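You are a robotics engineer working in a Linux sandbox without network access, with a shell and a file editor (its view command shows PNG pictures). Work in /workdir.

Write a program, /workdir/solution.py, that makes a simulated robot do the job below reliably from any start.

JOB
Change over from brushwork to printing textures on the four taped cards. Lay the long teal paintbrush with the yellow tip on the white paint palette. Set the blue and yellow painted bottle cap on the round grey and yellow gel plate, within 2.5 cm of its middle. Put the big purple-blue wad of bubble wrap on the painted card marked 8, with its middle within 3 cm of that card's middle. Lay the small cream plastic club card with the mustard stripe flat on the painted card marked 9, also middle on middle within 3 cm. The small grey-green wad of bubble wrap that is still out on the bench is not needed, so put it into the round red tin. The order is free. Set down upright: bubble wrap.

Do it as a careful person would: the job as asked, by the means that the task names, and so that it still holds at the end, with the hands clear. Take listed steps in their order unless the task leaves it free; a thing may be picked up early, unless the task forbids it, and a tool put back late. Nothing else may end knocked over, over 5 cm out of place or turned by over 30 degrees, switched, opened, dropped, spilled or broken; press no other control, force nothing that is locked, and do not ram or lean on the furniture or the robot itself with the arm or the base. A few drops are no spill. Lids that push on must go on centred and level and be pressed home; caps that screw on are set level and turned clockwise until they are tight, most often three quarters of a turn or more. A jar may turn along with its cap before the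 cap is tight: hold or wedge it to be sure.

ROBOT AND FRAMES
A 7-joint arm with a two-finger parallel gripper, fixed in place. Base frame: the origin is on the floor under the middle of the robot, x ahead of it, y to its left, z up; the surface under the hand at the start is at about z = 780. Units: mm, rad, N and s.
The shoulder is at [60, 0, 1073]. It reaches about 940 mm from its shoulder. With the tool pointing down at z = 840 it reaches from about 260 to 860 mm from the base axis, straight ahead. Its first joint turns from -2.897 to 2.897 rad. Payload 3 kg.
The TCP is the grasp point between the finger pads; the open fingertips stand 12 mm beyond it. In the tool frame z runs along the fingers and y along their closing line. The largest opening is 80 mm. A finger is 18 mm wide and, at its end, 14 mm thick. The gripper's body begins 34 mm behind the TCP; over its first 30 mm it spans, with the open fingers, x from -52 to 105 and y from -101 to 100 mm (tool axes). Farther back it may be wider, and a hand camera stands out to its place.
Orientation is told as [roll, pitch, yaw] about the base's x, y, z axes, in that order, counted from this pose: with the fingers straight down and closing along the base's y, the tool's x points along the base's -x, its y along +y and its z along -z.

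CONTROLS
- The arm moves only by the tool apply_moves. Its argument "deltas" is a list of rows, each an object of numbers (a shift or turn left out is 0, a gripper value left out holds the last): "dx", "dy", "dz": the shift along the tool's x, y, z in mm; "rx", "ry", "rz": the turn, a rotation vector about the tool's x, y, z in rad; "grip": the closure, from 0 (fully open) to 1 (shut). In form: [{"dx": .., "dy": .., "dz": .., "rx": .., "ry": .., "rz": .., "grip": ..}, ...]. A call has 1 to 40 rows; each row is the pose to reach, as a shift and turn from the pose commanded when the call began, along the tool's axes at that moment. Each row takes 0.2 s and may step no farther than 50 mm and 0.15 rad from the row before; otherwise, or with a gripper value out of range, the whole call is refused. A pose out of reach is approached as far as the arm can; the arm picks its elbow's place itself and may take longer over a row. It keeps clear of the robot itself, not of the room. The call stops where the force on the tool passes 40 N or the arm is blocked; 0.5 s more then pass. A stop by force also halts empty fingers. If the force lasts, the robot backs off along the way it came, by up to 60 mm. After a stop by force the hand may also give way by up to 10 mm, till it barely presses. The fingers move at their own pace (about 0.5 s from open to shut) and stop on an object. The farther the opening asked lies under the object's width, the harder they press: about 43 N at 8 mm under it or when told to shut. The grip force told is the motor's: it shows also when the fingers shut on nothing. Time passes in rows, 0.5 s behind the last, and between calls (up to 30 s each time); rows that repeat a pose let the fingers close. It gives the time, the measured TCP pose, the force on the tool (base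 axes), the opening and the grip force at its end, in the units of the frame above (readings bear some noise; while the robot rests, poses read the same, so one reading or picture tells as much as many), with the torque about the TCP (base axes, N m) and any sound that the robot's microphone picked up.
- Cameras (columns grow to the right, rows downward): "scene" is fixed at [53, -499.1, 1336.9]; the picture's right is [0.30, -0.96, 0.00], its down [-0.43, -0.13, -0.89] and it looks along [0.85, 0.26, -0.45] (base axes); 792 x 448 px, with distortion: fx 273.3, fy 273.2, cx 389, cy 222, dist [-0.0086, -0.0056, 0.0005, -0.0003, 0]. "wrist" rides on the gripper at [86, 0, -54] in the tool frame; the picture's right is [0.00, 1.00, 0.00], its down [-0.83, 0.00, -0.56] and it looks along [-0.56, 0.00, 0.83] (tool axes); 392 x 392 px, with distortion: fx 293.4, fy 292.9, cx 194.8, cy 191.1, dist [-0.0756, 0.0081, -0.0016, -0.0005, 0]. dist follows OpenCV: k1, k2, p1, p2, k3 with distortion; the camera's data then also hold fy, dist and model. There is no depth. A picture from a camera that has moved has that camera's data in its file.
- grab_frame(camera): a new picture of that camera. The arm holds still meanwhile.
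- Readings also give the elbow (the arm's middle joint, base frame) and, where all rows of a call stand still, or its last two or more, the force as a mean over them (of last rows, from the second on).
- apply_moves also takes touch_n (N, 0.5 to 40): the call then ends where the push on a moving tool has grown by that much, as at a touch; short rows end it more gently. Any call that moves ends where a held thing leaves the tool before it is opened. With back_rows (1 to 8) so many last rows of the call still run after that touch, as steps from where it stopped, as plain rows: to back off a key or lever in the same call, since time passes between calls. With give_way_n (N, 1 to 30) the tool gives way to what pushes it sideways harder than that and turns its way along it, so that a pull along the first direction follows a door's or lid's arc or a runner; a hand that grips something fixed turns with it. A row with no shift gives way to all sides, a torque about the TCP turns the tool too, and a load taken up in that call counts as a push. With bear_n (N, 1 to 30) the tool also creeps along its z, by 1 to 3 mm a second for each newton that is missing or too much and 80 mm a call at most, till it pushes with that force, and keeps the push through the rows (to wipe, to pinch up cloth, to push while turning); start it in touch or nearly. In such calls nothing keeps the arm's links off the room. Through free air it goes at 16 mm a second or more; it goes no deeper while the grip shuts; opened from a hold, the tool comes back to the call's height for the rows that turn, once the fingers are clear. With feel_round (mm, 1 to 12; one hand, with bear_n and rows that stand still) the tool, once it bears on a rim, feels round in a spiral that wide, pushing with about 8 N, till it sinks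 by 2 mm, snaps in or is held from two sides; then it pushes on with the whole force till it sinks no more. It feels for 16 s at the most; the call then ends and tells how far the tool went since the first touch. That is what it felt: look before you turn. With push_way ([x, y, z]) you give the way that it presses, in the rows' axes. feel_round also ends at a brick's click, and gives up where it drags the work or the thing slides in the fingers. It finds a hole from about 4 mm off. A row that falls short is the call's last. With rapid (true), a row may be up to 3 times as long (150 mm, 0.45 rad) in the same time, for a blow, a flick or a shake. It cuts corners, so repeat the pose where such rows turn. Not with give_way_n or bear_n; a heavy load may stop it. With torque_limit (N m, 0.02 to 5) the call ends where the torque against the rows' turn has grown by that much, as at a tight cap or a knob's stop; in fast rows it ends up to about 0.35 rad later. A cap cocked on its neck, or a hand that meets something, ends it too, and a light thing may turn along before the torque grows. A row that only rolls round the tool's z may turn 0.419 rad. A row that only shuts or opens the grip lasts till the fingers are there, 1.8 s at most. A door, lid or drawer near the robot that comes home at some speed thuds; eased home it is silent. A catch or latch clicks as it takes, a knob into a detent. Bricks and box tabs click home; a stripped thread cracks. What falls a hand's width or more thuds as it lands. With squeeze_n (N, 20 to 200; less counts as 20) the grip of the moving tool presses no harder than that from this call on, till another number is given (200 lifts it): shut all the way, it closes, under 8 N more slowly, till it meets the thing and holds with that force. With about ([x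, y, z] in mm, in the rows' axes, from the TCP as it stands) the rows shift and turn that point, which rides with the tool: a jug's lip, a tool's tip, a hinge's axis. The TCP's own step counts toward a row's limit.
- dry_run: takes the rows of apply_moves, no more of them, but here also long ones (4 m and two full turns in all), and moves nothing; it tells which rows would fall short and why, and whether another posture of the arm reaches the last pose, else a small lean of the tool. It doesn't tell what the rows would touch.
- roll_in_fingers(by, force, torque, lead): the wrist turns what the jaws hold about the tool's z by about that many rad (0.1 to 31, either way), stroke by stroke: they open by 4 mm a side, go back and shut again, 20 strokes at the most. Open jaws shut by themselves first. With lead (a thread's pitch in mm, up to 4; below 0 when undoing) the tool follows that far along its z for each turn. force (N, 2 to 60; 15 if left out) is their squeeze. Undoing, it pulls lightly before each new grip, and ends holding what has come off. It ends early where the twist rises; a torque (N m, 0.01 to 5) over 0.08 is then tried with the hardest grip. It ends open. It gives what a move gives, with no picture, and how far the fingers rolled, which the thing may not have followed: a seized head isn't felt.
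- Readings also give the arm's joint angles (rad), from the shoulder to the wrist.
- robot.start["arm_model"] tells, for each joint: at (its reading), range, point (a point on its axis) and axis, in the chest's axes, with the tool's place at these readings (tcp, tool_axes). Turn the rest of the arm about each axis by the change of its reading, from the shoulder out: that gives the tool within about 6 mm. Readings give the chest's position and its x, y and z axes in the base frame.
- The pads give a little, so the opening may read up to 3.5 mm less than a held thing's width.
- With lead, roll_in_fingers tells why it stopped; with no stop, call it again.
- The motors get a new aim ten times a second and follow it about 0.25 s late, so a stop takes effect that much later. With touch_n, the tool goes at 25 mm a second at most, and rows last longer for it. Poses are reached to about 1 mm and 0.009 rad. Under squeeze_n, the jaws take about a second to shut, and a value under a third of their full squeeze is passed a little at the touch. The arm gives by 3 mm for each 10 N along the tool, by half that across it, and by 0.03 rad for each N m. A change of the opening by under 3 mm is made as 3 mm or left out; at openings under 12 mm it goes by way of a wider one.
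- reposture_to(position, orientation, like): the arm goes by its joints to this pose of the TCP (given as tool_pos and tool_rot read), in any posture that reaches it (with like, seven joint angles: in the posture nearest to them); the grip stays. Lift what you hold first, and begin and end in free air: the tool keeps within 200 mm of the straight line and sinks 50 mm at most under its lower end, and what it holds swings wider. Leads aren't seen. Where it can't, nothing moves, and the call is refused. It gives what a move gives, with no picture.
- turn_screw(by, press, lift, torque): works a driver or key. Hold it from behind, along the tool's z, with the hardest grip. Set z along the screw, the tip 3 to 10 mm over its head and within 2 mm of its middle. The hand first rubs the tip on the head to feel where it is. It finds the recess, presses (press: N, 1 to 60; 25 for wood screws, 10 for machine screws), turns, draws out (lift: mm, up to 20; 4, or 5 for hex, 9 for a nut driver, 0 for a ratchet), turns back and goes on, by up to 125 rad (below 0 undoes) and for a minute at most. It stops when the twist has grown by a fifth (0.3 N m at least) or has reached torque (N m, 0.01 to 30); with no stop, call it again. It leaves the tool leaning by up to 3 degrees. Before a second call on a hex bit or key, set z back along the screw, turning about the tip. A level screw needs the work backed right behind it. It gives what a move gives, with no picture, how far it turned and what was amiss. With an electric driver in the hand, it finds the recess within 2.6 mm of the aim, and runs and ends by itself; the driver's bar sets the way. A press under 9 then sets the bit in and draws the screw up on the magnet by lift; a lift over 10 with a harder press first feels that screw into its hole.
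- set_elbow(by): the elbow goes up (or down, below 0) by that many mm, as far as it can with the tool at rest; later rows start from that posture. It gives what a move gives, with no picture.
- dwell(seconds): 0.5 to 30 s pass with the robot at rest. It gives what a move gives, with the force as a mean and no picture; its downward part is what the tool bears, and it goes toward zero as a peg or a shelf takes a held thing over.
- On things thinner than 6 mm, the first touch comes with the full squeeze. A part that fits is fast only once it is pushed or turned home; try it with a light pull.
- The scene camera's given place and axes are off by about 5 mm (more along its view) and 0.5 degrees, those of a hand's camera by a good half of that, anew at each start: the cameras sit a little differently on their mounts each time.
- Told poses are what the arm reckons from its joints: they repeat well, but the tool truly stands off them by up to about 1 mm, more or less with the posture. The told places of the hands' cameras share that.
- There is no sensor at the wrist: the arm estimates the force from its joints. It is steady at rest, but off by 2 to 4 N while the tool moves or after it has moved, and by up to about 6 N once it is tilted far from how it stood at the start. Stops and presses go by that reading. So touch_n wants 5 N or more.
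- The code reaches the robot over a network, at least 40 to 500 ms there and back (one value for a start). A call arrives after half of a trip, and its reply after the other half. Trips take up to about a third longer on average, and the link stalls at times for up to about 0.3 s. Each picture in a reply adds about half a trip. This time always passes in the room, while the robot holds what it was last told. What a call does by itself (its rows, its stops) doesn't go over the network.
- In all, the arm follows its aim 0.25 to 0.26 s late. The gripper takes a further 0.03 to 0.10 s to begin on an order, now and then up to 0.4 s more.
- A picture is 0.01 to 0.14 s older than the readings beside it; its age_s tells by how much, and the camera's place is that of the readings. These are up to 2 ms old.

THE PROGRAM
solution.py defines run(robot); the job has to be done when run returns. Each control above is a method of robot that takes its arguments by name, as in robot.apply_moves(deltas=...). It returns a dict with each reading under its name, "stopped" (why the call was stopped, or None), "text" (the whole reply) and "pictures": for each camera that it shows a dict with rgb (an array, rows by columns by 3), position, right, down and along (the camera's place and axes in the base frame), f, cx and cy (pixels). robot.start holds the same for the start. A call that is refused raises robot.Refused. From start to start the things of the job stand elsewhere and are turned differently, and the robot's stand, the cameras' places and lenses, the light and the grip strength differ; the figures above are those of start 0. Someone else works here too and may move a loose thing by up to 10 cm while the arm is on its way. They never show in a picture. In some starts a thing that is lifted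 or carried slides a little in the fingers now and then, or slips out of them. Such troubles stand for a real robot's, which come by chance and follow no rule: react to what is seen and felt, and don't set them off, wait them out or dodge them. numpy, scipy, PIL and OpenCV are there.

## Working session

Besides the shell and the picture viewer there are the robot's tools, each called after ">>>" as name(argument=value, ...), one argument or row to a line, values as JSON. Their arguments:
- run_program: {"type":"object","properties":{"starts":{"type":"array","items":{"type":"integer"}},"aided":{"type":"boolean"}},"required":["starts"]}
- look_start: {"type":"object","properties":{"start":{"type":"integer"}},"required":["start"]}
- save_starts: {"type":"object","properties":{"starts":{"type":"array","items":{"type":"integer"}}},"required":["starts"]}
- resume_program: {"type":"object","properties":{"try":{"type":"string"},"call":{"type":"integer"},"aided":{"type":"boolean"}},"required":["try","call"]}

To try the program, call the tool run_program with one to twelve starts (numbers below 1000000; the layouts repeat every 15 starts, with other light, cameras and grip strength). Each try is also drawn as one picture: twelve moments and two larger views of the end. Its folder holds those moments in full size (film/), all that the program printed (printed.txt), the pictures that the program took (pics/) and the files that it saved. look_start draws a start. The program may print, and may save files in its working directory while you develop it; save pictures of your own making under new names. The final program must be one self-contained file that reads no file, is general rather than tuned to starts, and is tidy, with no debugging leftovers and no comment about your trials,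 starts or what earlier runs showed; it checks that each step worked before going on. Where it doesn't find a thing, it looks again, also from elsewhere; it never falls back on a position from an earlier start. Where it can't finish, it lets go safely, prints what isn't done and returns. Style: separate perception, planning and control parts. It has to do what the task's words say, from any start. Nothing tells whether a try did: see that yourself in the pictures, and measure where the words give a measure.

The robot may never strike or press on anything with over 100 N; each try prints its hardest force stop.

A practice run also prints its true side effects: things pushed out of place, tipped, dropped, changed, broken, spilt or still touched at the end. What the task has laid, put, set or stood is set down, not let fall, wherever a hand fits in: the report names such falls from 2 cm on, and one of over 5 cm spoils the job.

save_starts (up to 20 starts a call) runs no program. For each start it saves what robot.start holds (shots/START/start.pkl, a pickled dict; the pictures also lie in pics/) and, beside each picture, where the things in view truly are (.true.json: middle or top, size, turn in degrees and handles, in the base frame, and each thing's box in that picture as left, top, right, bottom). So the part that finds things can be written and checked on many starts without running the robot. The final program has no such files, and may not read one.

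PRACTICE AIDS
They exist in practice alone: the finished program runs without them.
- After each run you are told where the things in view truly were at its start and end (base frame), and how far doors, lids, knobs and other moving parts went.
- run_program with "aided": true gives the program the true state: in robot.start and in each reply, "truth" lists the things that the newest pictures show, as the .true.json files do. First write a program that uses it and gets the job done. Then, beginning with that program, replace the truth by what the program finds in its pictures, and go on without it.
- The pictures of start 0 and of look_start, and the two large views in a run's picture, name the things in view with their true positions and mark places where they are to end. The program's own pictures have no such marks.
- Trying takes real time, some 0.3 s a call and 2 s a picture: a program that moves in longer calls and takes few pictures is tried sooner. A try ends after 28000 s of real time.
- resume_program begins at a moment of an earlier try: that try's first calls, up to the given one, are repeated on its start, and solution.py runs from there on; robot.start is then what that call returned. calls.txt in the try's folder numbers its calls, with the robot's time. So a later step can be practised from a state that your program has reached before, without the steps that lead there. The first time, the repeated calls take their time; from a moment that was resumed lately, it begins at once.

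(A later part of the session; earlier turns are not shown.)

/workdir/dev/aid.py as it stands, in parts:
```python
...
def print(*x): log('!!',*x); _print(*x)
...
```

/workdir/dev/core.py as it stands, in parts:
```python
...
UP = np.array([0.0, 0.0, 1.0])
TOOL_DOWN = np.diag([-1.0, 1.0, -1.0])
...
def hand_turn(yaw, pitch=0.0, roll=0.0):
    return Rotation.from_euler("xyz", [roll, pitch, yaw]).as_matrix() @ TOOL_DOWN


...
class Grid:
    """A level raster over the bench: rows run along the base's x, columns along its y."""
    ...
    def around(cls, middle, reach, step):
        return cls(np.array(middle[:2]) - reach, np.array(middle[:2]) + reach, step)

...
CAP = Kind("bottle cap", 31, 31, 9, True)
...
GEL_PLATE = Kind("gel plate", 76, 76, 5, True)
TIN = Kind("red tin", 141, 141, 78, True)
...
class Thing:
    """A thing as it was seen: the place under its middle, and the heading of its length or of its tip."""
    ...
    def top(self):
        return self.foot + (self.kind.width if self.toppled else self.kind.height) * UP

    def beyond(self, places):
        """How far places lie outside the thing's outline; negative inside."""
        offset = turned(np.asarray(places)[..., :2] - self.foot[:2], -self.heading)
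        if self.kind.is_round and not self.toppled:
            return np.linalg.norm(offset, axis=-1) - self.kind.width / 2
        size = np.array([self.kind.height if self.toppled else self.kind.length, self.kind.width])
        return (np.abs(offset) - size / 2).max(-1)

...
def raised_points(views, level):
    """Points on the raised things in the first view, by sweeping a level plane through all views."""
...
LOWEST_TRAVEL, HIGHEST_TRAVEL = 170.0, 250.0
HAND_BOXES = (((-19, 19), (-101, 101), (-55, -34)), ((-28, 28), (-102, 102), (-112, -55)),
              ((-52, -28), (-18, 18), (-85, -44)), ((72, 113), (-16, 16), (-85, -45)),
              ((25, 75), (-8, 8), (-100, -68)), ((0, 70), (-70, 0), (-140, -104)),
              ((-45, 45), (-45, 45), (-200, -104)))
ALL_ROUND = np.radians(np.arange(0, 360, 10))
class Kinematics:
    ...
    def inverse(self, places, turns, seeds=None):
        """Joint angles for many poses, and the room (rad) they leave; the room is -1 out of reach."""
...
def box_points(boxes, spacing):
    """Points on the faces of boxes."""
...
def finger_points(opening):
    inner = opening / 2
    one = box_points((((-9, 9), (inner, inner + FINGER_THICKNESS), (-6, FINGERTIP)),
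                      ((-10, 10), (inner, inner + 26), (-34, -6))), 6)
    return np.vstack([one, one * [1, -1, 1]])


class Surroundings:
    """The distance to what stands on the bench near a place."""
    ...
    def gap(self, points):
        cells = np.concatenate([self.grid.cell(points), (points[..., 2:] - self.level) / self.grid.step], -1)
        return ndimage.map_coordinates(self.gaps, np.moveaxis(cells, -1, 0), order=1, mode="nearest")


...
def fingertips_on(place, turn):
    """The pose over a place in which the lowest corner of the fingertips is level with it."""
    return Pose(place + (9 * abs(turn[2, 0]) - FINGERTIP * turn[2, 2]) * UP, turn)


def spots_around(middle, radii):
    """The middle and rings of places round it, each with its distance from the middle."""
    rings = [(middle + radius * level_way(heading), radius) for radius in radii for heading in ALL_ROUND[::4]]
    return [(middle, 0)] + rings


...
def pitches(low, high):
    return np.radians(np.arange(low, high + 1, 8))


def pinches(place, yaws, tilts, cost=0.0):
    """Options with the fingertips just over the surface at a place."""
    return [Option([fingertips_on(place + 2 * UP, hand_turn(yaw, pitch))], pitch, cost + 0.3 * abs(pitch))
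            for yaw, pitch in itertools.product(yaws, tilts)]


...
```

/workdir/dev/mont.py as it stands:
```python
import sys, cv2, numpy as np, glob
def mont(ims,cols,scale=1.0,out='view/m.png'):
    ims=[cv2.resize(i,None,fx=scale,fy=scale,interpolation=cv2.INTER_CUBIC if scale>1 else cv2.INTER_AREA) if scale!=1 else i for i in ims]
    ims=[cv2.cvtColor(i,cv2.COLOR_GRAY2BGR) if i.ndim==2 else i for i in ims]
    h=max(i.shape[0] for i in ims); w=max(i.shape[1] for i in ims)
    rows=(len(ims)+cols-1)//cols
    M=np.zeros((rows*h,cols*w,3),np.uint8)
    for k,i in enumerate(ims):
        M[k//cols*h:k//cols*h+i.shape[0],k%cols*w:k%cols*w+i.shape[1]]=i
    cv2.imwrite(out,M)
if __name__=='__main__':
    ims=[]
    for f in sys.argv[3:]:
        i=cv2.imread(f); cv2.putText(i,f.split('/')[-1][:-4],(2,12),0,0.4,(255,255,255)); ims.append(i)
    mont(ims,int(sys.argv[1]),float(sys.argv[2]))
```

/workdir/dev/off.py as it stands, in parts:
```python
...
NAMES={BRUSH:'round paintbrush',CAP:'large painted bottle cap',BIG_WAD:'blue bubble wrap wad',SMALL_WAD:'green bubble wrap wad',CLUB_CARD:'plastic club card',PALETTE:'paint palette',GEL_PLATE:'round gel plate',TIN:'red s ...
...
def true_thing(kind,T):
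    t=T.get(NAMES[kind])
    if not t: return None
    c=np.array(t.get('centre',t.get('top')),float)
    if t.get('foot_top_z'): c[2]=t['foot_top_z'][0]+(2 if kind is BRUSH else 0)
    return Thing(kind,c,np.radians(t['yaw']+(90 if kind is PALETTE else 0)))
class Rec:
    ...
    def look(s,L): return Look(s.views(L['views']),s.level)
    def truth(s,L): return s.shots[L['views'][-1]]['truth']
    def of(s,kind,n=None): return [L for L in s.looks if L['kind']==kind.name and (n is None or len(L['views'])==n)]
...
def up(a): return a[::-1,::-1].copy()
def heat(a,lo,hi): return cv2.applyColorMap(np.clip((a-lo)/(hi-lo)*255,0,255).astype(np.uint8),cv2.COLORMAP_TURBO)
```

```bash
cd /workdir && for s in 32 38 35; do echo "#### $s"; awk '/== club card/{f=1} f' runs/019_start$s/log.txt | head -48 | cut -c1-200; done
```

```text
#### 32
== club card cpu 119
  find card marked 9 5 m0.58 r-1.07 [677.5  88.3 780.1] -90  true [678.  88. 782.] -90 err 0.6 t2.0
  find club card 5 m0.44 r-0.16 [329.7 286.3 794.2] -90  true [330. 287. 796.] -90 err 0.8 t1.9
  support -12.0
  options 3 48
  plan [329. 328. 801.] [  28.    0. -180.] safety 0.90 cost 0.00
  plan [678.  70. 843.] [40. -0.  0.] safety 1.00 cost 0.00
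300 apply [329.9, 328.3, 886.1] [ 0.49 -0.   -3.14] F [0.5, -0.4, 0.7] w 80.0 0.0   
  find club card 1 m0.14 r-0.62 [329.1 286.1 794.2] -90  true [330. 287. 796.] -90 err 1.3 t0.3
302 apply [329.8, 328.2, 886.1] [ 0.49 -0.   -3.14] F [0.4, -0.4, 0.3] w 22.7 0.1   
303 apply [329.0, 328.7, 809.2] [ 0.49 -0.   -3.14] F [0.5, 0.1, 0.3] w 22.7 0.0 {'touch_n': 7}  
304 apply [329.6, 328.6, 802.9] [ 0.49 -0.   -3.14] F [-0.2, 0.8, 0.6] w 22.6 0.0 {'touch_n': 5} stopped in row 12: the force on the tool changed by as much  
305 apply [329.8, 319.7, 803.2] [ 0.48  0.   -3.14] F [-1.3, 0.5, -0.3] w 22.7 0.0   
      * plastic[331.0, 284.0, 797.0] y-90.0 t6 was [330.0, 286.0, 797.0]
      * washi[330.0, 300.0, 789.0] y-90.0 t3 was [330.0, 300.0, 788.0]
306 apply [330.2, 320.7, 806.1] [ 0.49  0.   -3.14] F [-0.6, 0.6, 8.1] w 16.1 21.1 {'squeeze_n': 20}  
      * plastic[329.0, 259.0, 821.0] y-90.0 t62 was [331.0, 284.0, 797.0]
      * washi[330.0, 300.0, 788.0] y-90.0 t0 was [330.0, 300.0, 789.0]
307 apply [328.6, 280.1, 860.9] [ 0.48 -0.   -3.13] F [-0.6, -0.1, -1.8] w 0.6 20.9   
      * plastic[330.0, 259.0, 818.0] y-90.0 t62 was [329.0, 259.0, 821.0]
308 apply [328.7, 280.3, 857.9] [ 0.48 -0.   -3.13] F [-0.2, -0.2, -0.3] w 0.6 21.3   
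      * plastic[330.0, 261.0, 817.0] y-90.0 t59 was [330.0, 259.0, 818.0]
309 apply [328.7, 280.4, 857.9] [ 0.48 -0.   -3.13] F [-0.2, -0.1, -0.3] w 11.6 0.1   
      * plastic[330.0, 259.0, 816.0] y-90.0 t56 was [330.0, 261.0, 817.0]
310 apply [329.2, 275.4, 849.2] [ 0.48 -0.   -3.14] F [-0.8, 0.5, -0.5] w 11.6 0.2   
      * plastic[329.0, 259.0, 818.0] y-90.0 t62 was [330.0, 259.0, 816.0]
311 apply [328.9, 276.0, 849.7] [ 0.48 -0.   -3.14] F [-0.8, 0.1, -1.2] w 1.4 0.0 {'squeeze_n': 20} stopped in row 1: the force on the tool passed its limit at  
      * plastic[329.0, 264.0, 815.0] y-90.0 t54 was [329.0, 259.0, 818.0]
312 apply [328.9, 276.0, 849.6] [ 0.48 -0.   -3.14] F [-0.7, 0.1, -1.3] w 24.4 0.1   
      * plastic[330.0, 266.0, 793.0] y-91.0 t17 was [329.0, 264.0, 815.0]
!! club card: the arm was stopped: stopped in row 1: the force on the tool passed its limit at 40 N (the readings are from after the stop); the commanded pose is now the measured one
== club card cpu 132
  find card marked 9 5 m0.59 r-0.81 [677.6  88.4 780.1] -90  true [678.  88. 782.] -90 err 0.5 t2.9
  find club card 5 m0.45 r-0.66 [329.5 266.1 792.6] -91  true [330. 266. 780.] -91 err 0.5 t2.2
  support 0.0
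  options 3 48
  plan [329. 224. 800.] [28.  0. -1.] safety 0.37 cost 0.00
  plan [678.  70. 843.] [40.  0.  0.] safety 1.00 cost 0.00
340 apply [327.7, 223.8, 884.7] [ 0.49  0.   -0.02] F [1.1, -1.3, -0.7] w 79.8 0.1   
  find club card 1 m0.29 r-0.41 [329.2 264.3 792.6] -97  true [330. 266. 780.] -91 err 1.9 t0.4
342 apply [327.7, 223.9, 884.8] [ 0.49  0.   -0.02] F [1.3, -1.3, -0.1] w 22.7 0.0   
343 apply [329.0, 223.9, 807.0] [ 0.49  0.   -0.02] F [1.2, -0.8, 1.3] w 22.7 0.0 {'touch_n': 7}  
344 apply [329.0, 223.5, 803.0] [ 0.49  0.   -0.02] F [-0.3, 0.3, -0.2] w 22.6 0.0 {'touch_n': 5} stopped in row 10: the force on the tool changed by as much  
345 apply [328.0, 232.8, 803.2] [ 0.49 -0.01 -0.03] F [2.0, -0.4, -1.0] w 22.7 0.1   
346 apply [328.1, 232.8, 803.2] [ 0.49 -0.01 -0.02] F [2.0, -0.5, -1.0] w 0.0 16.4 {'squeeze_n': 20}  
347 apply [329.8, 270.7, 864.2] [ 0.49  0.   -0.02] F [1.3, -1.4, -0.4] w 0.0 16.5   
348 apply [329.5, 270.7, 861.5] [ 0.49  0.   -0.02] F [0.4, 0.0, -0.2] w 0.0 16.8   
349 apply [329.5, 270.7, 861.5] [ 0.49  0.   -0.02] F [0.4, 0.1, -0.2] w 12.0 0.1   
#### 38
== club card cpu 98
  find card marked 9 5 m0.57 r0.09 [728.7  41.  780.7] -90  true [728.  38. 782.] -90 err 3.1 t2.0
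  find club card 5 m0.44 r0.06 [380.7 238.8 795.4] -90  true [380. 237. 796.] -90 err 2.0 t1.6
  support -12.0
  options 2 40
  plan [380. 281. 802.] [  28.    0. -180.] safety 1.00 cost 0.00
  plan [729.  22. 843.] [40.  0.  0.] safety 1.00 cost 0.00
249 apply [380.5, 280.7, 886.9] [ 0.49  0.   -3.13] F [-0.5, -0.4, 2.6] w 79.8 0.0   
  find club card 1 m0.20 r-0.48 [379.8 236.9 795.4] -90  true [380. 237. 796.] -90 err 0.2 t0.3
251 apply [380.6, 280.8, 887.4] [ 0.48  0.   -3.13] F [-0.4, -0.3, 2.1] w 22.5 0.1   
252 apply [380.3, 280.7, 810.8] [ 0.49 -0.   -3.13] F [0.6, -0.8, 0.8] w 22.5 0.1 {'touch_n': 7}  
253 apply [380.2, 281.2, 803.3] [ 0.49 -0.   -3.13] F [0.6, -1.3, 3.0] w 22.2 0.1 {'touch_n': 5} stopped in row 13: the force on the tool changed by as much  
254 apply [380.6, 272.5, 803.3] [0.48 0.   3.14] F [-0.4, 0.1, 2.0] w 22.5 0.0   
      * plastic[380.0, 237.0, 797.0] y-90.0 t4 was [380.0, 237.0, 797.0]
255 apply [380.8, 272.8, 805.7] [0.49 0.   3.14] F [0.6, -1.6, 7.9] w 15.9 19.7 {'squeeze_n': 20}  
      * plastic[380.0, 213.0, 822.0] y-89.0 t62 was [380.0, 237.0, 797.0]
256 apply [380.2, 233.2, 861.7] [ 0.48 -0.   -3.14] F [-0.8, 0.0, 0.4] w 0.6 19.7   
      * plastic[380.0, 212.0, 818.0] y-89.0 t62 was [380.0, 213.0, 822.0]
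257 apply [380.1, 233.1, 858.7] [ 0.48 -0.   -3.14] F [-0.1, 0.0, 2.9] w 0.6 19.4   
      * plastic[380.0, 215.0, 817.0] y-89.0 t59 was [380.0, 212.0, 818.0]
258 apply [380.1, 233.1, 858.8] [ 0.48 -0.   -3.14] F [-0.1, 0.1, 2.8] w 11.7 0.0   
259 apply [380.7, 228.1, 849.8] [ 0.48 -0.   -3.14] F [-1.0, -0.6, 1.5] w 11.7 0.0   
      * plastic[379.0, 213.0, 818.0] y-89.0 t62 was [380.0, 214.0, 817.0]
260 apply [379.6, 228.3, 849.9] [ 0.48 -0.   -3.14] F [-0.1, -0.2, 1.6] w 2.1 0.0 {'squeeze_n': 20} stopped in row 1: the force on the tool passed its limit at  
      * plastic[379.0, 217.0, 815.0] y-89.0 t55 was [379.0, 213.0, 818.0]
261 apply [379.8, 228.3, 850.0] [ 0.48  0.   -3.14] F [-0.1, -0.2, 1.6] w 24.0 0.1   
      * plastic[380.0, 223.0, 794.0] y-89.0 t18 was [379.0, 217.0, 815.0]
!! club card: the arm was stopped: stopped in row 1: the force on the tool passed its limit at 40 N (the readings are from after the stop); the commanded pose is now the measured one
== club card cpu 108
  find card marked 9 5 m0.58 r-0.76 [728.6  40.7 780.7] -90  true [728.  38. 782.] -90 err 2.7 t2.2
  find club card 5 m0.39 r0.06 [379.9 224.8 793.3] -88  true [380. 223. 780.] -89 err 1.8 t2.2
  support 0.0
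  options 2 40
  plan [379. 267. 800.] [  28.    0. -178.] safety 0.10 cost 0.40
  plan [729.  22. 843.] [40.  0.  0.] safety 1.00 cost 0.00
289 apply [378.4, 267.2, 885.6] [ 0.49  0.   -3.12] F [-0.1, -2.2, 1.6] w 80.1 0.0   
  find club card 1 m-0.30 r-0.61 None true [380. 223. 780.] -89  t0.2
291 apply [378.2, 267.1, 885.9] [ 0.49  0.   -3.12] F [0.1, -2.4, 1.4] w 80.1 0.1   
!! club card: the club card is no longer seen where it stood
== club card cpu 120
  find card marked 9 5 m0.58 r-0.57 [728.7  40.7 780.7] -90  true [728.  38. 782.] -90 err 2.8 t2.5
  find club card 5 m0.42 r0.06 [380.1 225.  793.4] -89  true [380. 223. 780.] -89 err 2.0 t1.4
  support 0.0
  options 2 40
  plan [379. 267. 800.] [  28.    0. -179.] safety 0.10 cost 0.40
  plan [729.  22. 843.] [40.  0.  0.] safety 1.00 cost 0.00
319 apply [379.4, 266.6, 884.7] [ 0.49  0.   -3.12] F [0.5, 0.5, 2.6] w 80.1 0.0   
320 apply [379.3, 266.4, 884.7] [ 0.49  0.   -3.12] F [0.4, 0.3, 2.2] w 22.5 0.0   
#### 35
== club card cpu 98
  find card marked 9 5 m0.58 r0.09 [729.3 -61.8 780.8] -90  true [728. -62. 782.] -90 err 1.3 t2.8
  find club card 5 m0.48 r-1.25 [367.9 139.  795.8] -83  true [367. 139. 796.] -83 err 0.9 t1.6
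  support -14.0
  options 3 31
  plan [363. 181. 803.] [  28.   -0. -173.] safety 1.00 cost 0.00
  plan [729. -80. 844.] [40.  0.  0.] safety 1.00 cost 0.00
252 apply [362.7, 180.4, 887.4] [ 0.49  0.   -3.02] F [1.1, -1.0, 0.8] w 80.0 0.1   
  find club card 1 m0.32 r-0.40 [368.1 139.3 795.8] -83  true [367. 139. 796.] -83 err 1.1 t0.4
254 apply [363.7, 179.8, 887.5] [ 0.49  0.   -3.02] F [0.5, -0.3, 0.4] w 24.0 0.1   
255 apply [362.8, 180.6, 810.5] [ 0.49  0.   -3.02] F [1.8, 0.2, 1.5] w 24.0 0.0 {'touch_n': 7}  
256 apply [362.6, 182.0, 803.4] [ 0.49  0.   -3.02] F [-1.6, 1.1, 2.2] w 24.0 0.1 {'touch_n': 5} stopped in row 11: the force on the tool changed by as much  
257 apply [363.9, 171.8, 803.6] [ 0.49 -0.   -3.02] F [0.2, 2.8, 1.1] w 24.0 0.0   
      * plastic[368.0, 136.0, 797.0] y-83.0 t5 was [367.0, 138.0, 797.0]
258 apply [364.6, 172.7, 806.0] [ 0.5   0.   -3.02] F [0.6, 0.4, 6.5] w 15.6 16.9 {'squeeze_n': 20}  
      * plastic[370.0, 112.0, 822.0] y-82.0 t62 was [368.0, 136.0, 797.0]
259 apply [368.4, 133.1, 862.0] [ 0.48 -0.   -3.02] F [0.7, 0.9, 1.2] w 0.4 29.9   
      * plastic[370.0, 113.0, 819.0] y-82.0 t62 was [370.0, 112.0, 822.0]
260 apply [368.4, 133.4, 858.8] [ 0.48 -0.   -3.02] F [1.7, -0.2, -0.4] w 0.4 30.1   
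      * plastic[370.0, 115.0, 817.0] y-83.0 t59 was [370.0, 113.0, 819.0]
261 apply [368.4, 133.3, 858.6] [ 0.48  0.   -3.02] F [1.3, 0.4, -0.9] w 12.4 0.0   
      * plastic[371.0, 109.0, 815.0] y-83.0 t54 was [370.0, 115.0, 817.0]
262 apply [369.2, 129.0, 850.7] [ 0.48  0.   -3.02] F [0.7, 1.5, 0.7] w 12.4 0.0   
      * plastic[371.0, 111.0, 818.0] y-83.0 t61 was [371.0, 109.0, 815.0]
263 apply [369.1, 129.5, 852.0] [ 0.48 -0.   -3.01] F [1.3, 1.2, 4.7] w 0.6 30.6 {'squeeze_n': 20}  
      * plastic[371.0, 111.0, 876.0] y-84.0 t63 was [371.0, 111.0, 818.0]
264 apply [368.7, 128.8, 910.3] [ 0.48 -0.01 -3.02] F [-1.5, 1.2, -0.1] w 0.6 29.8   
      * plastic[370.0, 111.0, 997.0] y-83.0 t63 was [371.0, 111.0, 876.0]
      * plastic[729.0, -56.0, 1001.0] y90.0 t50 was [370.0, 111.0, 997.0]
      * plastic[730.0, -55.0, 899.0] y90.0 t50 was [729.0, -56.0, 1001.0]
267 apply [729.8, -80.2, 928.7] [ 0.7 -0.   0. ] F [2.5, 1.8, -1.9] w 0.6 29.6   
      * plastic[729.0, -56.0, 822.0] y91.0 t50 was [730.0, -55.0, 899.0]
268 apply [729.4, -80.8, 851.3] [0.7 0.  0. ] F [3.4, -0.3, -0.6] w 0.6 29.7 {'touch_n': 7}  
      * plastic[729.0, -56.0, 815.0] y91.0 t50 was [729.0, -56.0, 822.0]
269 apply [729.5, -81.4, 844.9] [0.7 0.  0. ] F [0.6, 1.4, 1.0] w 0.6 30.0 {'touch_n': 5} stopped in row 12: the force on the tool changed by as much  
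270 apply [728.6, -80.8, 845.1] [0.7 0.  0. ] F [1.4, 0.6, -0.7] w 0.6 29.9   
      * plastic[728.0, -60.0, 811.0] y90.0 t42 was [728.0, -56.0, 815.0]
271 apply [728.6, -80.8, 845.1] [0.7 0.  0. ] F [1.4, 0.7, -1.3] w 23.6 0.0   
      * plastic[728.0, -63.0, 783.0] y90.0 t1 was [728.0, -60.0, 811.0]
272 apply [730.0, -122.0, 808.2] [0.52 0.   0.  ] F [1.4, 0.5, -1.6] w 23.6 0.1   
273 apply [729.8, -122.3, 868.2] [0.52 0.   0.  ] F [0.7, 1.6, -3.2] w 23.6 0.1   
274 apply [729.9, -122.3, 868.2] [0.52 0.   0.  ] F [0.8, 1.6, -2.9] w 23.6 0.1   
  find club card 5 m0.42 r-2.01 [729.8 -63.6 780.4] 90  true [728. -63. 782.] 90 err 1.8 t1.9
  find card marked 9 5 m0.17 r-0.22 [729.5 -62.3 780.8] -90  true [728. -62. 782.] -90 err 1.5 t2.0
  find grey-green wad 1 m0.47 r0.07 [ 492.7 -171.7  780.8] 0  true [ 491. -172.  784.] 142 err 1.7 t0.3
  find paintbrush 1 m0.42 r0.00 [677.3 247.5 789.6] 1  true [675. 247. 794.] 1 err 2.4 t1.8
  find purple-blue wad 1 m0.57 r0.00 [828.3  95.9 780.8] 0  true [828.  96. 782.] -88 err 0.3 t0.3
  find bottle cap 1 m0.50 r-4.92 [827.6 266.3 780.8] -29  true [826. 265. 787.] -31 err 2.1 t0.3
```

```bash
cd /workdir && grep -v "^[0-9]" runs/019_start33/log.txt | head -70 | cut -c1-170; cat dev/tab.py
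```

```text
calibrate [-0.3323 -2.0099 -4.4056 -0.0034 -0.0041  0.0004] 780.9739231541901
  find red tin 13 m0.24 r0.00 [386.3 -87.  781. ] 0  true [386. -90. 780.] 83 err 3.0 t2.1
  find paintbrush 13 m0.48 r-0.49 [730.  140.8 781. ] 75  true [732. 142. 782.] 75 err 2.4 t10.0
  find palette 13 m0.46 r0.00 [723.6 296.2 781. ] 1  true [725. 297. 782.] 1 err 1.7 t2.0
  find card marked 8 13 m0.64 r0.15 [873.8 142.6 781. ] -90  true [875. 143. 782.] -90 err 1.2 t2.2
  find bottle cap 13 m0.58 r0.21 [428.1 356.4 781. ] 126  true [429. 357. 780.] 125 err 1.1 t2.4
  find gel plate 13 m0.64 r-0.04 [872.7 314.4 781. ] -90  true [874. 315. 782.] -90 err 1.5 t1.9
  find club card 13 m0.47 r0.05 [429.4 186.2 796.1] -90  true [430. 187. 796.] -90 err 1.0 t1.9
  find card marked 9 13 m0.55 r-0.76 [776.7 -11.6 781. ] -90  true [778. -12. 782.] -90 err 1.4 t1.8
  find grey-green wad 13 m0.53 r0.27 [505.6 504.4 781. ] 0  true [505. 506. 780.] 141 err 1.7 t1.5
  find purple-blue wad 13 m0.59 r0.19 [329.3 131.  781. ] 0  true [329. 130. 780.] 117 err 1.1 t1.6
== grey-green wad cpu 31
  find red tin 5 m0.31 r-0.10 [385.4 -90.4 781. ] 0  true [386. -90. 780.] 83 err 0.7 t2.1
  find grey-green wad 5 m0.58 r0.15 [505.4 504.6 781. ] 0  true [505. 506. 780.] 141 err 1.4 t2.0
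  options 180 175
  plan [505. 505. 833.] [0. 0. 0.] safety 1.00 cost 0.00
  plan [ 404. -106.  837.] [  0.   0. 140.] safety 0.42 cost 0.19
  find grey-green wad 1 m0.62 r0.00 [502.2 504.4 781. ] 0  true [505. 506. 780.] 141 err 3.2 t0.3
      * green[505.0, 505.0, 877.0] y141.0 t0 was [505.0, 506.0, 817.0]
      * green[505.0, 506.0, 1014.0] y141.0 t0 was [505.0, 505.0, 877.0]
      * green[404.0, -106.0, 1015.0] y-79.0 t0 was [505.0, 506.0, 1014.0]
  find red tin 1 m0.04 r-0.27 [387.6 -90.7 781. ] 0  true [386. -90. 780.] 83 err 1.7 t0.5
      * green[404.0, -106.0, 906.0] y-79.0 t0 was [404.0, -106.0, 1015.0]
      * green[404.0, -106.0, 829.0] y-79.0 t0 was [404.0, -106.0, 906.0]
      * green[404.0, -107.0, 821.0] y-79.0 t0 was [404.0, -106.0, 829.0]
  find grey-green wad 5 m0.53 r0.02 [ 401.7 -106.1  781. ] 0  true [ 404. -107.  784.] -79 err 2.4 t2.4
  find red tin 5 m0.24 r-0.06 [385.4 -90.  781. ] 0  true [386. -90. 780.] 83 err 0.6 t2.4
== paintbrush cpu 47
  find palette 5 m0.40 r-0.22 [724.1 296.9 781. ] 1  true [725. 297. 782.] 1 err 0.9 t2.2
  find paintbrush 5 m0.43 r-0.82 [730.9 141.7 781. ] 75  true [732. 142. 782.] 75 err 1.1 t4.7
  options 10 23
  plan [731. 142. 796.] [ 0. -8. 75.] safety 1.00 cost 0.04
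  plan [724. 297. 808.] [ 0. -8.  1.] safety 0.95 cost 0.04
  find paintbrush 1 m0.41 r-0.06 [731.6 141.5 781. ] 75  true [732. 142. 782.] 75 err 0.7 t1.5
      * round[731.0, 142.0, 847.0] y75.0 t1 was [731.0, 142.0, 787.0]
      * round[731.0, 142.0, 1020.0] y75.0 t1 was [731.0, 142.0, 847.0]
      * round[724.0, 297.0, 1021.0] y1.0 t1 was [731.0, 142.0, 1020.0]
      * round[722.0, 298.0, 882.0] y2.0 t1 was [724.0, 297.0, 1021.0]
      * round[724.0, 297.0, 806.0] y1.0 t1 was [722.0, 298.0, 882.0]
      * round[725.0, 297.0, 798.0] y1.0 t1 was [724.0, 297.0, 806.0]
      * round[723.0, 297.0, 798.0] y1.0 t0 was [725.0, 297.0, 798.0]
  find paintbrush 5 m0.42 r-0.70 [723.3 296.  790.4] 1  true [723. 297. 794.] 1 err 1.1 t4.6
  find palette 5 m0.24 r-0.18 [724.2 296.1 781. ] 1  true [725. 297. 782.] 1 err 1.3 t1.8
== purple-blue wad cpu 68
  find card marked 8 5 m0.66 r0.15 [874.2 142.6 781. ] -90  true [875. 143. 782.] -90 err 0.9 t2.1
  find purple-blue wad 5 m0.64 r0.00 [328.8 130.2 781. ] 0  true [329. 130. 780.] 117 err 0.3 t3.8
  options 66 351
  plan [329. 130. 834.] [   0.  -16. -170.] safety 0.84 cost 0.14
  plan [874. 143. 834.] [  0. -16.   0.] safety 1.00 cost 0.14
  find purple-blue wad 1 m0.52 r0.00 [305.7 126.6 781. ] -173 TOPPLED true [329. 130. 780.] 117 err 23.6 t0.4
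!! purple-blue wad: the purple-blue wad is no longer seen where it stood
== purple-blue wad cpu 81
  find card marked 8 5 m0.65 r0.16 [874.2 142.9 781. ] -90  true [875. 143. 782.] -90 err 0.8 t2.7
  find purple-blue wad 5 m0.65 r0.00 [328.8 130.7 781. ] 0  true [329. 130. 780.] 117 err 0.7 t3.7
  options 66 248
  plan [329. 131. 834.] [   0.  -16. -170.] safety 0.84 cost 0.14
  plan [874. 143. 834.] [  0. -16.  60.] safety 1.00 cost 0.14
      * blue[326.0, 129.0, 883.0] y106.0 t3 was [326.0, 129.0, 824.0]
      * blue[327.0, 129.0, 1021.0] y107.0 t2 was [326.0, 129.0, 883.0]
      * blue[875.0, 147.0, 981.0] y-24.0 t2 was [327.0, 129.0, 1021.0]
      * blue[875.0, 147.0, 909.0] y-24.0 t3 was [875.0, 147.0, 981.0]
      * blue[874.0, 147.0, 832.0] y-23.0 t3 was [875.0, 147.0, 909.0]
      * blue[875.0, 147.0, 826.0] y-23.0 t3 was [874.0, 147.0, 832.0]
      * blue[878.0, 146.0, 825.0] y-24.0 t0 was [875.0, 147.0, 826.0]
  find purple-blue wad 5 m0.55 r0.07 [876.3 145.4 781. ] 0  true [878. 146. 782.] -24 err 1.9 t2.4
  find card marked 8 5 m0.42 r-0.57 [874.5 142.9 781. ] -90  true [875. 143. 782.] -90 err 0.5 t2.0
== bottle cap cpu 99
  find gel plate 5 m0.60 r-0.11 [873.4 314.6 781. ] -90  true [874. 315. 782.] -90 err 0.8 t1.9
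  find bottle cap 5 m0.58 r0.00 [428.5 356.7 781. ] 126  true [429. 357. 780.] 125 err 0.6 t1.7
  options 261 0
import pickle, json, numpy as np
T={}
for s in range(15):
    d=pickle.load(open(f'shots/{s}/start.pkl','rb'))
    th={}
    for c in ('scene','wrist'):
        for t in json.load(open(f'shots/{s}/pics/000_{c}.true.json'))['things']:
            th[t['name']]=t
    T[s]=th
    print(s,d['tool_pos'],d['tool_rot'],d['chest position'],d['pictures']['scene']['position'],d['pictures']['scene']['along'],d['pictures']['scene']['f'],d['pictures']['wrist']['f'],d['pictures']['scene']['rgb'].shape,d['pictures']['wrist']['rgb'].shape)
names=[]
for s in T:
    for n in T[s]:
        if n not in names: names.append(n)
for n in names:
    print(n)
    for s in T:
        t=T[s].get(n)
        if t: print('  ',s,t.get('centre',t.get('top')),t.get('size'),t.get('yaw'),t.get('tilt'),t.get('foot_top_z'))
```

```bash
cd /workdir && cat > dev/p1.py <<'E'
exec(open('/workdir/dev/off.py').read())
r=Rec(sys.argv[1]); L=r.of(GEL_PLATE,5)[0]; look=r.look(L); T=r.truth(L)
things=[true_thing(k,T) for k in NAMES if k not in (CAP,GEL_PLATE)]
plate=Thing(GEL_PLATE,L['thing'][0])
pts=raised_points(look.views,r.level)
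for t in things+[plate]:
    if t.kind is not TIN: pts=pts[~((t.beyond(pts)<12)&(pts[:,2]<t.top[2]+14))]
sur=Surroundings(Grid.around(plate.foot,240,3.0),r.level,pts,things)
print(r.kin.shoulder,plate.foot,np.linalg.norm((plate.foot-r.kin.shoulder)[:2]))
opts=[o for spot,off in spots_around(plate.top,[11]) for o in pinches(spot,ALL_ROUND,pitches(-32,40),off/50)]
places=np.array([o.poses[0].place for o in opts]); turns=np.array([o.poses[0].turn for o in opts])
sp=lambda p: np.einsum("nij,pj->npi",turns,p)+places[:,None]
body,fing=sp(box_points(HAND_BOXES,14)),sp(finger_points(41))
bg=sur.gap(body).min(1); bz=body[...,2].min(1)-r.level; fg=sur.gap(fing).min(1)
room=r.kin.inverse(places,turns)[1]
ab=places*[1,1,0]+(r.level+LOWEST_TRAVEL)*UP; room2=r.kin.inverse(ab,turns)[1]
ang=np.degrees(Rotation.from_matrix(turns@TOOL_DOWN).as_euler('xyz'))
print((room>0.04).sum(),(room2>0.04).sum(),(bg>3).sum())
for i in sorted(np.flatnonzero(room>0.02),key=lambda i:-bg[i])[:30]: print(places[i]-plate.foot,ang[i].round(),'gap %.0f z %.0f f %.0f room %.2f %.2f'%(bg[i],bz[i],fg[i],room[i],room2[i]))
g=sur.grid; tops=(sur.gaps<0).sum(2)*3.
im=heat(tops,0,140); cv2.imwrite('view/m.png',cv2.resize(up(im),None,fx=4,fy=4,interpolation=cv2.INTER_NEAREST))
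E
python3 dev/p1.py runs/019_start33
```

```text
[  60.1    0.2 1073.2] [873.38 314.56 780.97] 871.9245886201339
269 379 655
[-10.34   3.76  21.98] [   0.   40. -110.] gap 14 z 22 f 13 room 0.19 0.27
[-10.34  -3.76  21.98] [   0.   40. -110.] gap 8 z 22 f 8 room 0.23 0.28
[-5.5  -9.53 21.95] [   0.   32. -130.] gap 7 z 32 f 17 room 0.04 0.08
[-10.34  -3.76  21.95] [   0.   32. -130.] gap 7 z 32 f 18 room 0.07 0.10
[-5.5  -9.53 21.98] [   0.   40. -110.] gap 7 z 22 f 5 room 0.16 0.28
[-5.5  -9.53 21.62] [  0. -24.  50.] gap 6 z 17 f 19 room 0.12 0.30
[-5.5   9.53 21.95] [  0. -32.  60.] gap 5 z 0 f 26 room 0.11 0.34
[-10.34   3.76  21.98] [   0.   40. -130.] gap 3 z 22 f 20 room 0.06 0.13
[-5.5  -9.53 21.95] [ -0. -32.  50.] gap 3 z 0 f 17 room 0.38 0.52
[-10.34  -3.76  21.95] [ -0. -32.  50.] gap 2 z 0 f 18 room 0.41 0.55
[-10.34   3.76  21.95] [  0. -32.  60.] gap 1 z 0 f 19 room 0.26 0.42
[-10.34  -3.76  21.62] [  0. -24.  50.] gap 1 z 17 f 20 room 0.20 0.34
[-5.5  -9.53 21.95] [   0.   32. -140.] gap 0 z 32 f 22 room 0.22 0.21
[ 8.43 -7.07 21.95] [   0.   32. -140.] gap -0 z 32 f 32 room 0.16 0.19
[-10.34   3.76  21.95] [   0.   32. -130.] gap -1 z 32 f 23 room 0.06 0.10
[ 0.    0.   21.95] [ -0. -32.  50.] gap -2 z 0 f 26 room 0.25 0.43
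[  1.91 -10.83  21.95] [   0.   32. -140.] gap -2 z 32 f 26 room 0.20 0.20
[  1.91 -10.83  21.62] [ -0. -24.  40.] gap -3 z 17 f 28 room 0.05 0.28
[  1.91 -10.83  21.62] [   0.   24. -140.] gap -3 z 41 f 28 room 0.04 0.17
[-10.34  -3.76  21.98] [   0.   40. -130.] gap -3 z 22 f 16 room 0.06 0.13
[-5.5   9.53 21.98] [   0.   40. -130.] gap -4 z 22 f 26 room 0.03 0.12
[  1.91 -10.83  21.98] [   0.   40. -150.] gap -4 z 22 f 26 room 0.32 0.31
[  1.91 -10.83  21.95] [   0.   32. -150.] gap -4 z 32 f 30 room 0.31 0.31
[-10.34  -3.76  21.98] [   0.   40. -140.] gap -4 z 22 f 19 room 0.27 0.25
[ 8.43 -7.07 21.98] [   0.   40. -150.] gap -4 z 22 f 32 room 0.32 0.31
[ 8.43 -7.07 21.95] [   0.   32. -150.] gap -4 z 32 f 32 room 0.30 0.31
[  1.91 -10.83  21.95] [ -0. -32.  50.] gap -4 z 0 f 20 room 0.28 0.45
[  1.91 -10.83  21.62] [  0. -24.  30.] gap -4 z 17 f 33 room 0.16 0.34
[  1.91 -10.83  21.62] [   0.   24. -150.] gap -4 z 41 f 33 room 0.16 0.31
[11.    0.   21.98] [   0.   40. -140.] gap -5 z 22 f 29 room 0.18 0.22
```

View /workdir/view/m.png

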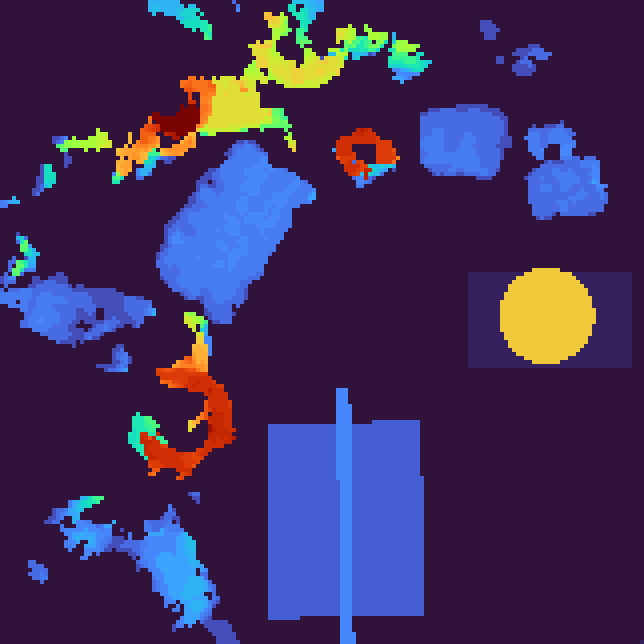

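```bash
cd /workdir && cat > dev/p2.py <<'E'
exec(open('/workdir/dev/off.py').read())
r=Rec(sys.argv[1]); L=r.of(GEL_PLATE,5)[0]; look=r.look(L); T=r.truth(L)
things=[true_thing(k,T) for k in NAMES if k not in (CAP,GEL_PLATE)]
plate=Thing(GEL_PLATE,L['thing'][0])
pts=raised_points(look.views,r.level)
for t in things+[plate]:
    if t.kind is not TIN: pts=pts[~((t.beyond(pts)<12)&(pts[:,2]<t.top[2]+14))]
sur=Surroundings(Grid.around(plate.foot,240,3.0),r.level,pts,things)
for radii,rolls,ps in (([11],[0],range(-24,33,8)),([11],[0],range(-24,45,4)),([16],[0],range(-24,45,4)),([16],[-6,6],range(-24,45,4))):
    poses=[fingertips_on(spot+2*UP,hand_turn(np.radians(y),np.radians(p),np.radians(ro))) for spot,off in spots_around(plate.top,radii) if (spot-plate.top)@plate.top<0 for y in range(0,360,5) for p in ps for ro in rolls]
    places=np.array([o.place for o in poses]); turns=np.array([o.turn for o in poses])
    sp=lambda p: np.einsum("nij,pj->npi",turns,p)+places[:,None]
    body,fing=sp(box_points(HAND_BOXES,14)),sp(finger_points(41))
    bg=sur.gap(body).min(1); bz=body[...,2].min(1)-r.level; fg=sur.gap(fing).min(1)
    room=r.kin.inverse(places,turns)[1]
    ang=np.degrees(Rotation.from_matrix(turns@TOOL_DOWN).as_euler('xyz'))
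    print(radii,rolls,ps)
    for i in sorted(np.flatnonzero(room>0.04),key=lambda i:-min(bg[i],fg[i]))[:7]: print('  ',(places[i]-plate.foot).round(),ang[i].round(),'gap %.0f z %.0f f %.0f room %.2f'%(bg[i],bz[i],fg[i],room[i]))
E
python3 dev/p2.py runs/019_start33; python3 - <<'E'
import pickle
d=pickle.load(open('/workdir/shots/3/start.pkl','rb')); print(d['arm_model'])
E
python3 dev/tab.py | awk '/^round gel plate/{f=1;next} /^[a-z]/{f=0} f' 
```

```text
[11] [0] range(-24, 33, 8)
   [-10.  -4.  22.] [  0. -24.  55.] gap 8 z 17 f 18 room 0.10
   [ -6. -10.  22.] [   0.   32. -130.] gap 7 z 32 f 17 room 0.04
   [-10.  -4.  22.] [   0.   32. -130.] gap 7 z 32 f 18 room 0.07
   [ -6. -10.  22.] [  0. -24.  50.] gap 6 z 17 f 19 room 0.12
   [  2. -11.  22.] [   0.   32. -135.] gap 6 z 32 f 23 room 0.11
   [ -6. -10.  22.] [ -0. -24.  45.] gap 4 z 17 f 21 room 0.20
   [ -6. -10.  22.] [   0.   24. -135.] gap 4 z 41 f 21 room 0.09
[11] [0] range(-24, 45, 4)
   [-10.   4.  22.] [   0.   36. -110.] gap 17 z 27 f 14 room 0.08
   [-10.   4.  22.] [   0.   40. -110.] gap 14 z 22 f 13 room 0.19
   [-6. 10. 22.] [   0.   44. -110.] gap 10 z 17 f 17 room 0.10
   [-10.   4.  22.] [   0.   44. -110.] gap 9 z 17 f 12 room 0.24
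   [-10.  -4.  22.] [   0.   36. -110.] gap 17 z 27 f 8 room 0.15
   [  2. -11.  22.] [   0.   28. -135.] gap 8 z 36 f 24 room 0.08
   [-10.   4.  22.] [   0.   44. -105.] gap 8 z 17 f 9 room 0.04
[16] [0] range(-24, 45, 4)
   [-15.   5.  22.] [   0.   32. -110.] gap 20 z 32 f 15 room 0.06
   [-15.   5.  22.] [   0.   36. -110.] gap 17 z 27 f 14 room 0.19
   [-15.   5.  22.] [   0.   40. -110.] gap 15 z 22 f 13 room 0.26
   [-8. 14. 22.] [   0.   44. -110.] gap 12 z 17 f 19 room 0.14
   [-15.   5.  22.] [   0.   40. -105.] gap 15 z 22 f 11 room 0.10
   [-15.   5.  22.] [   0.   44. -110.] gap 10 z 17 f 12 room 0.31
   [ -8. -14.  22.] [   0.   28. -130.] gap 10 z 36 f 14 room 0.04
[16] [-6, 6] range(-24, 45, 4)
   [-15.   5.  22.] [ -6. -24.  70.] gap 17 z 15 f 17 room 0.18
   [-15.   5.  22.] [   6.   28. -110.] gap 18 z 33 f 16 room 0.17
   [-15.   5.  22.] [   6.   24. -110.] gap 15 z 35 f 17 room 0.08
   [-8. 14. 22.] [   6.   36. -105.] gap 15 z 25 f 20 room 0.13
   [-15.   5.  22.] [ -6. -24.  65.] gap 14 z 15 f 18 room 0.25
   [-15.   5.  21.] [ -6. -20.  65.] gap 14 z 23 f 18 room 0.06
   [-15.   5.  22.] [   6.   28. -105.] gap 17 z 33 f 14 room 0.17
{'at': [0.49672, -0.68818, 0.06144, 2.44294, 0.03997, 1.38509, 0.5407], 'range': [[-2.86234, 2.86234], [-1.72788, 1.72788], [-2.86234, 2.86234], [0.10472, 3.03687], [-2.86234, 2.86234], [-0.57596, 3.12414], [-3.64774, 2.07694]], 'point': [[60.0, 0.0, 0.0], [60.0, 0.0, 0.0], [-116.4, -95.7, 244.1], [-62.9, -60.9, 296.4], [272.7, 142.8, 306.9], [272.7, 142.8, 306.9], [348.4, 187.9, 200.0]], 'axis': [[0.0, 0.0, 1.0], [-0.4766, 0.8791, 0.0], [-0.5583, -0.3027, 0.7724], [-0.5174, 0.8548, -0.039], [0.8446, 0.5029, -0.1837], [-0.5115, 0.8593, 0.0002], [0.0007, 0.0007, -1.0]], 'slides': [False, False, False, False, False, False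, False], 'tcp': [348.5, 187.9, 100.0], 'tool_axes': [[-1.0, 0.0038, -0.0007], [0.0038, 1.0, 0.0007], [0.0007, 0.0007, -1.0]]}
   0 [824.0, 265.0, 784.0] [76.0, 76.0, 5.0] -90.0 0 [782.0, 787.0]
   1 [774.0, 265.0, 784.0] [76.0, 76.0, 5.0] -90.0 0 [782.0, 787.0]
   2 [774.0, 415.0, 784.0] [76.0, 76.0, 5.0] -90.0 0 [782.0, 787.0]
   3 [874.0, 315.0, 784.0] [76.0, 76.0, 5.0] -90.0 0 [782.0, 787.0]
   4 [824.0, 365.0, 784.0] [76.0, 76.0, 5.0] -90.0 0 [782.0, 787.0]
   5 [824.0, 265.0, 784.0] [76.0, 76.0, 5.0] -90.0 0 [782.0, 787.0]
   6 [774.0, 415.0, 784.0] [76.0, 76.0, 5.0] -90.0 0 [782.0, 787.0]
   7 [774.0, 415.0, 784.0] [76.0, 76.0, 5.0] -90.0 0 [782.0, 787.0]
   8 [824.0, 365.0, 784.0] [76.0, 76.0, 5.0] -90.0 0 [782.0, 787.0]
   9 [874.0, 215.0, 784.0] [76.0, 76.0, 5.0] -90.0 0 [782.0, 787.0]
   10 [874.0, 215.0, 784.0] [76.0, 76.0, 5.0] -90.0 0 [782.0, 787.0]
   11 [824.0, 365.0, 784.0] [76.0, 76.0, 5.0] -90.0 0 [782.0, 787.0]
   12 [824.0, 265.0, 784.0] [76.0, 76.0, 5.0] -90.0 0 [782.0, 787.0]
   13 [774.0, 265.0, 784.0] [76.0, 76.0, 5.0] -90.0 0 [782.0, 787.0]
   14 [824.0, 365.0, 784.0] [76.0, 76.0, 5.0] -90.0 0 [782.0, 787.0]
```

```bash
cd /workdir && grep -H "find red tin" runs/01[89]*/log.txt | cut -c1-150; cat dev/z1.py; python3 dev/z1.py "red tin" runs/01[89]*
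```

```text
runs/018_start30/log.txt:  find red tin 13 m0.29 r0.00 [ 415.7 -170.2  780.9] 0  true [ 416. -172.  780.] -18 err 1.8 t2.7
runs/018_start30/log.txt:  find red tin 5 m0.34 r-0.74 [ 416.  -170.5  780.9] 0  true [ 416. -172.  780.] -18 err 1.5 t3.5
runs/018_start30/log.txt:  find red tin 1 m0.22 r-0.09 [ 414.9 -171.6  780.9] 0  true [ 416. -172.  780.] -18 err 1.2 t0.6
runs/018_start31/log.txt:  find red tin 13 m0.33 r0.00 [ 385.1 -237.   781.1] 0  true [ 387. -238.  780.] -121 err 2.1 t2.1
runs/018_start31/log.txt:  find red tin 5 m0.34 r-4.82 [ 387.1 -237.1  781.1] 0  true [ 387. -238.  780.] -121 err 0.9 t3.5
runs/018_start31/log.txt:  find red tin 1 m0.25 r-0.09 [ 385.4 -235.8  781.1] 0  true [ 387. -238.  780.] -121 err 2.7 t0.9
runs/019_start32/log.txt:  find red tin 13 m0.24 r0.00 [ 341.3 -103.2  780.1] 0  true [ 341. -103.  780.] 178 err 0.4 t1.7
runs/019_start32/log.txt:  find red tin 5 m0.27 r-0.47 [ 342.5 -102.8  780.1] 0  true [ 341. -103.  780.] 178 err 1.5 t2.1
runs/019_start32/log.txt:  find red tin 5 m0.30 r0.00 [ 341.3 -103.9  780.1] 0  true [ 341. -103.  780.] 178 err 0.9 t2.3
runs/019_start32/log.txt:  find red tin 1 m0.07 r-0.86 [ 342.6 -101.7  780.1] 0  true [ 341. -103.  780.] 178 err 2.0 t0.5
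runs/019_start32/log.txt:  find red tin 5 m0.24 r-0.08 [ 342.6 -103.1  780.1] 0  true [ 341. -103.  780.] 178 err 1.6 t2.5
runs/019_start33/log.txt:  find red tin 13 m0.24 r0.00 [386.3 -87.  781. ] 0  true [386. -90. 780.] 83 err 3.0 t2.1
runs/019_start33/log.txt:  find red tin 5 m0.31 r-0.10 [385.4 -90.4 781. ] 0  true [386. -90. 780.] 83 err 0.7 t2.1
runs/019_start33/log.txt:  find red tin 1 m0.04 r-0.27 [387.6 -90.7 781. ] 0  true [386. -90. 780.] 83 err 1.7 t0.5
runs/019_start33/log.txt:  find red tin 5 m0.24 r-0.06 [385.4 -90.  781. ] 0  true [386. -90. 780.] 83 err 0.6 t2.4
runs/019_start35/log.txt:  find red tin 13 m0.36 r0.00 [ 482.3 -193.5  780.8] 0  true [ 485. -193.  780.] -166 err 2.8 t1.7
runs/019_start35/log.txt:  find red tin 5 m0.33 r0.00 [ 487.9 -192.3  780.8] 0  true [ 485. -193.  780.] -166 err 3.0 t2.2
runs/019_start35/log.txt:  find red tin 1 m0.23 r-0.04 [ 487.3 -191.3  780.8] 0  true [ 485. -193.  780.] -166 err 2.9 t0.5
runs/019_start35/log.txt:  find red tin 5 m0.28 r-0.07 [ 487.9 -192.4  780.8] 0  true [ 485. -193.  780.] -166 err 3.0 t2.3
runs/019_start36/log.txt:  find red tin 13 m0.23 r-0.15 [403.6 -83.9 781.3] 0  true [403. -83. 780.] -54 err 1.1 t1.6
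runs/019_start36/log.txt:  find red tin 5 m0.28 r-0.72 [401.4 -81.8 781.3] 0  true [403. -83. 780.] -54 err 2.0 t2.2
runs/019_start36/log.txt:  find red tin 1 m0.02 r-0.11 [399.4 -82.4 781.3] 0  true [403. -83. 780.] -54 err 3.7 t0.5
runs/019_start36/log.txt:  find red tin 5 m0.26 r-0.25 [400.2 -81.3 781.3] 0  true [403. -83. 780.] -54 err 3.3 t2.3
runs/019_start37/log.txt:  find red tin 13 m0.14 r0.00 [297.2 136.9 780.5] 0  true [298. 137. 780.] 94 err 0.8 t1.6
runs/019_start37/log.txt:  find red tin 5 m0.26 r0.00 [298.6 136.3 780.5] 0  true [298. 137. 780.] 94 err 0.9 t2.2
runs/019_start37/log.txt:  find red tin 5 m0.36 r-3.17 [298.6 135.4 780.5] 0  true [298. 137. 780.] 94 err 1.7 t2.2
runs/019_start37/log.txt:  find red tin 1 m-0.27 r-0.39 None true [298. 137. 780.] 94  t0.3
runs/019_start37/log.txt:  find red tin 5 m0.36 r-3.24 [298.2 135.9 780.5] 0  true [298. 137. 780.] 94 err 1.1 t2.6
runs/019_start37/log.txt:  find red tin 5 m0.35 r-0.20 [298.4 135.8 780.5] 0  true [298. 137. 780.] 94 err 1.3 t2.5
runs/019_start38/log.txt:  find red tin 13 m0.27 r0.00 [422.8  -1.2 780.7] 0  true [422.  -3. 780.] 59 err 2.0 t1.6
runs/019_start38/log.txt:  find red tin 5 m0.35 r0.00 [423.1  -2.9 780.7] 0  true [422.  -3. 780.] 59 err 1.1 t2.1
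runs/019_start38/log.txt:  find red tin 1 m0.17 r-0.21 [420.6  -4.7 780.7] 0  true [422.  -3. 780.] 59 err 2.2 t0.5
runs/019_start38/log.txt:  find red tin 5 m0.29 r-0.16 [421.8  -1.6 780.7] 0  true [422.  -3. 780.] 59 err 1.4 t2.3
exec(open('/workdir/dev/off.py').read())
ims=[]
for d in sys.argv[2:]:
    R=Rec(d)
    for L in R.looks:
        if len(L['views'])==1 and any(a in L['kind'] for a in sys.argv[1].split(',')) and R.shots[L['views'][0]]['call']<R.shots[-6]['call']:
            v=R.views(L['views'])[0]; im=bgr(v.rgb*(0.6+0.4*v.clear[...,None])); cv2.putText(im,'%s %.2f'%(L['kind'],L['merit']),(2,16),0,0.6,(255,255,255),2); ims.append(im)
mont(ims[:16],4,0.58)
```

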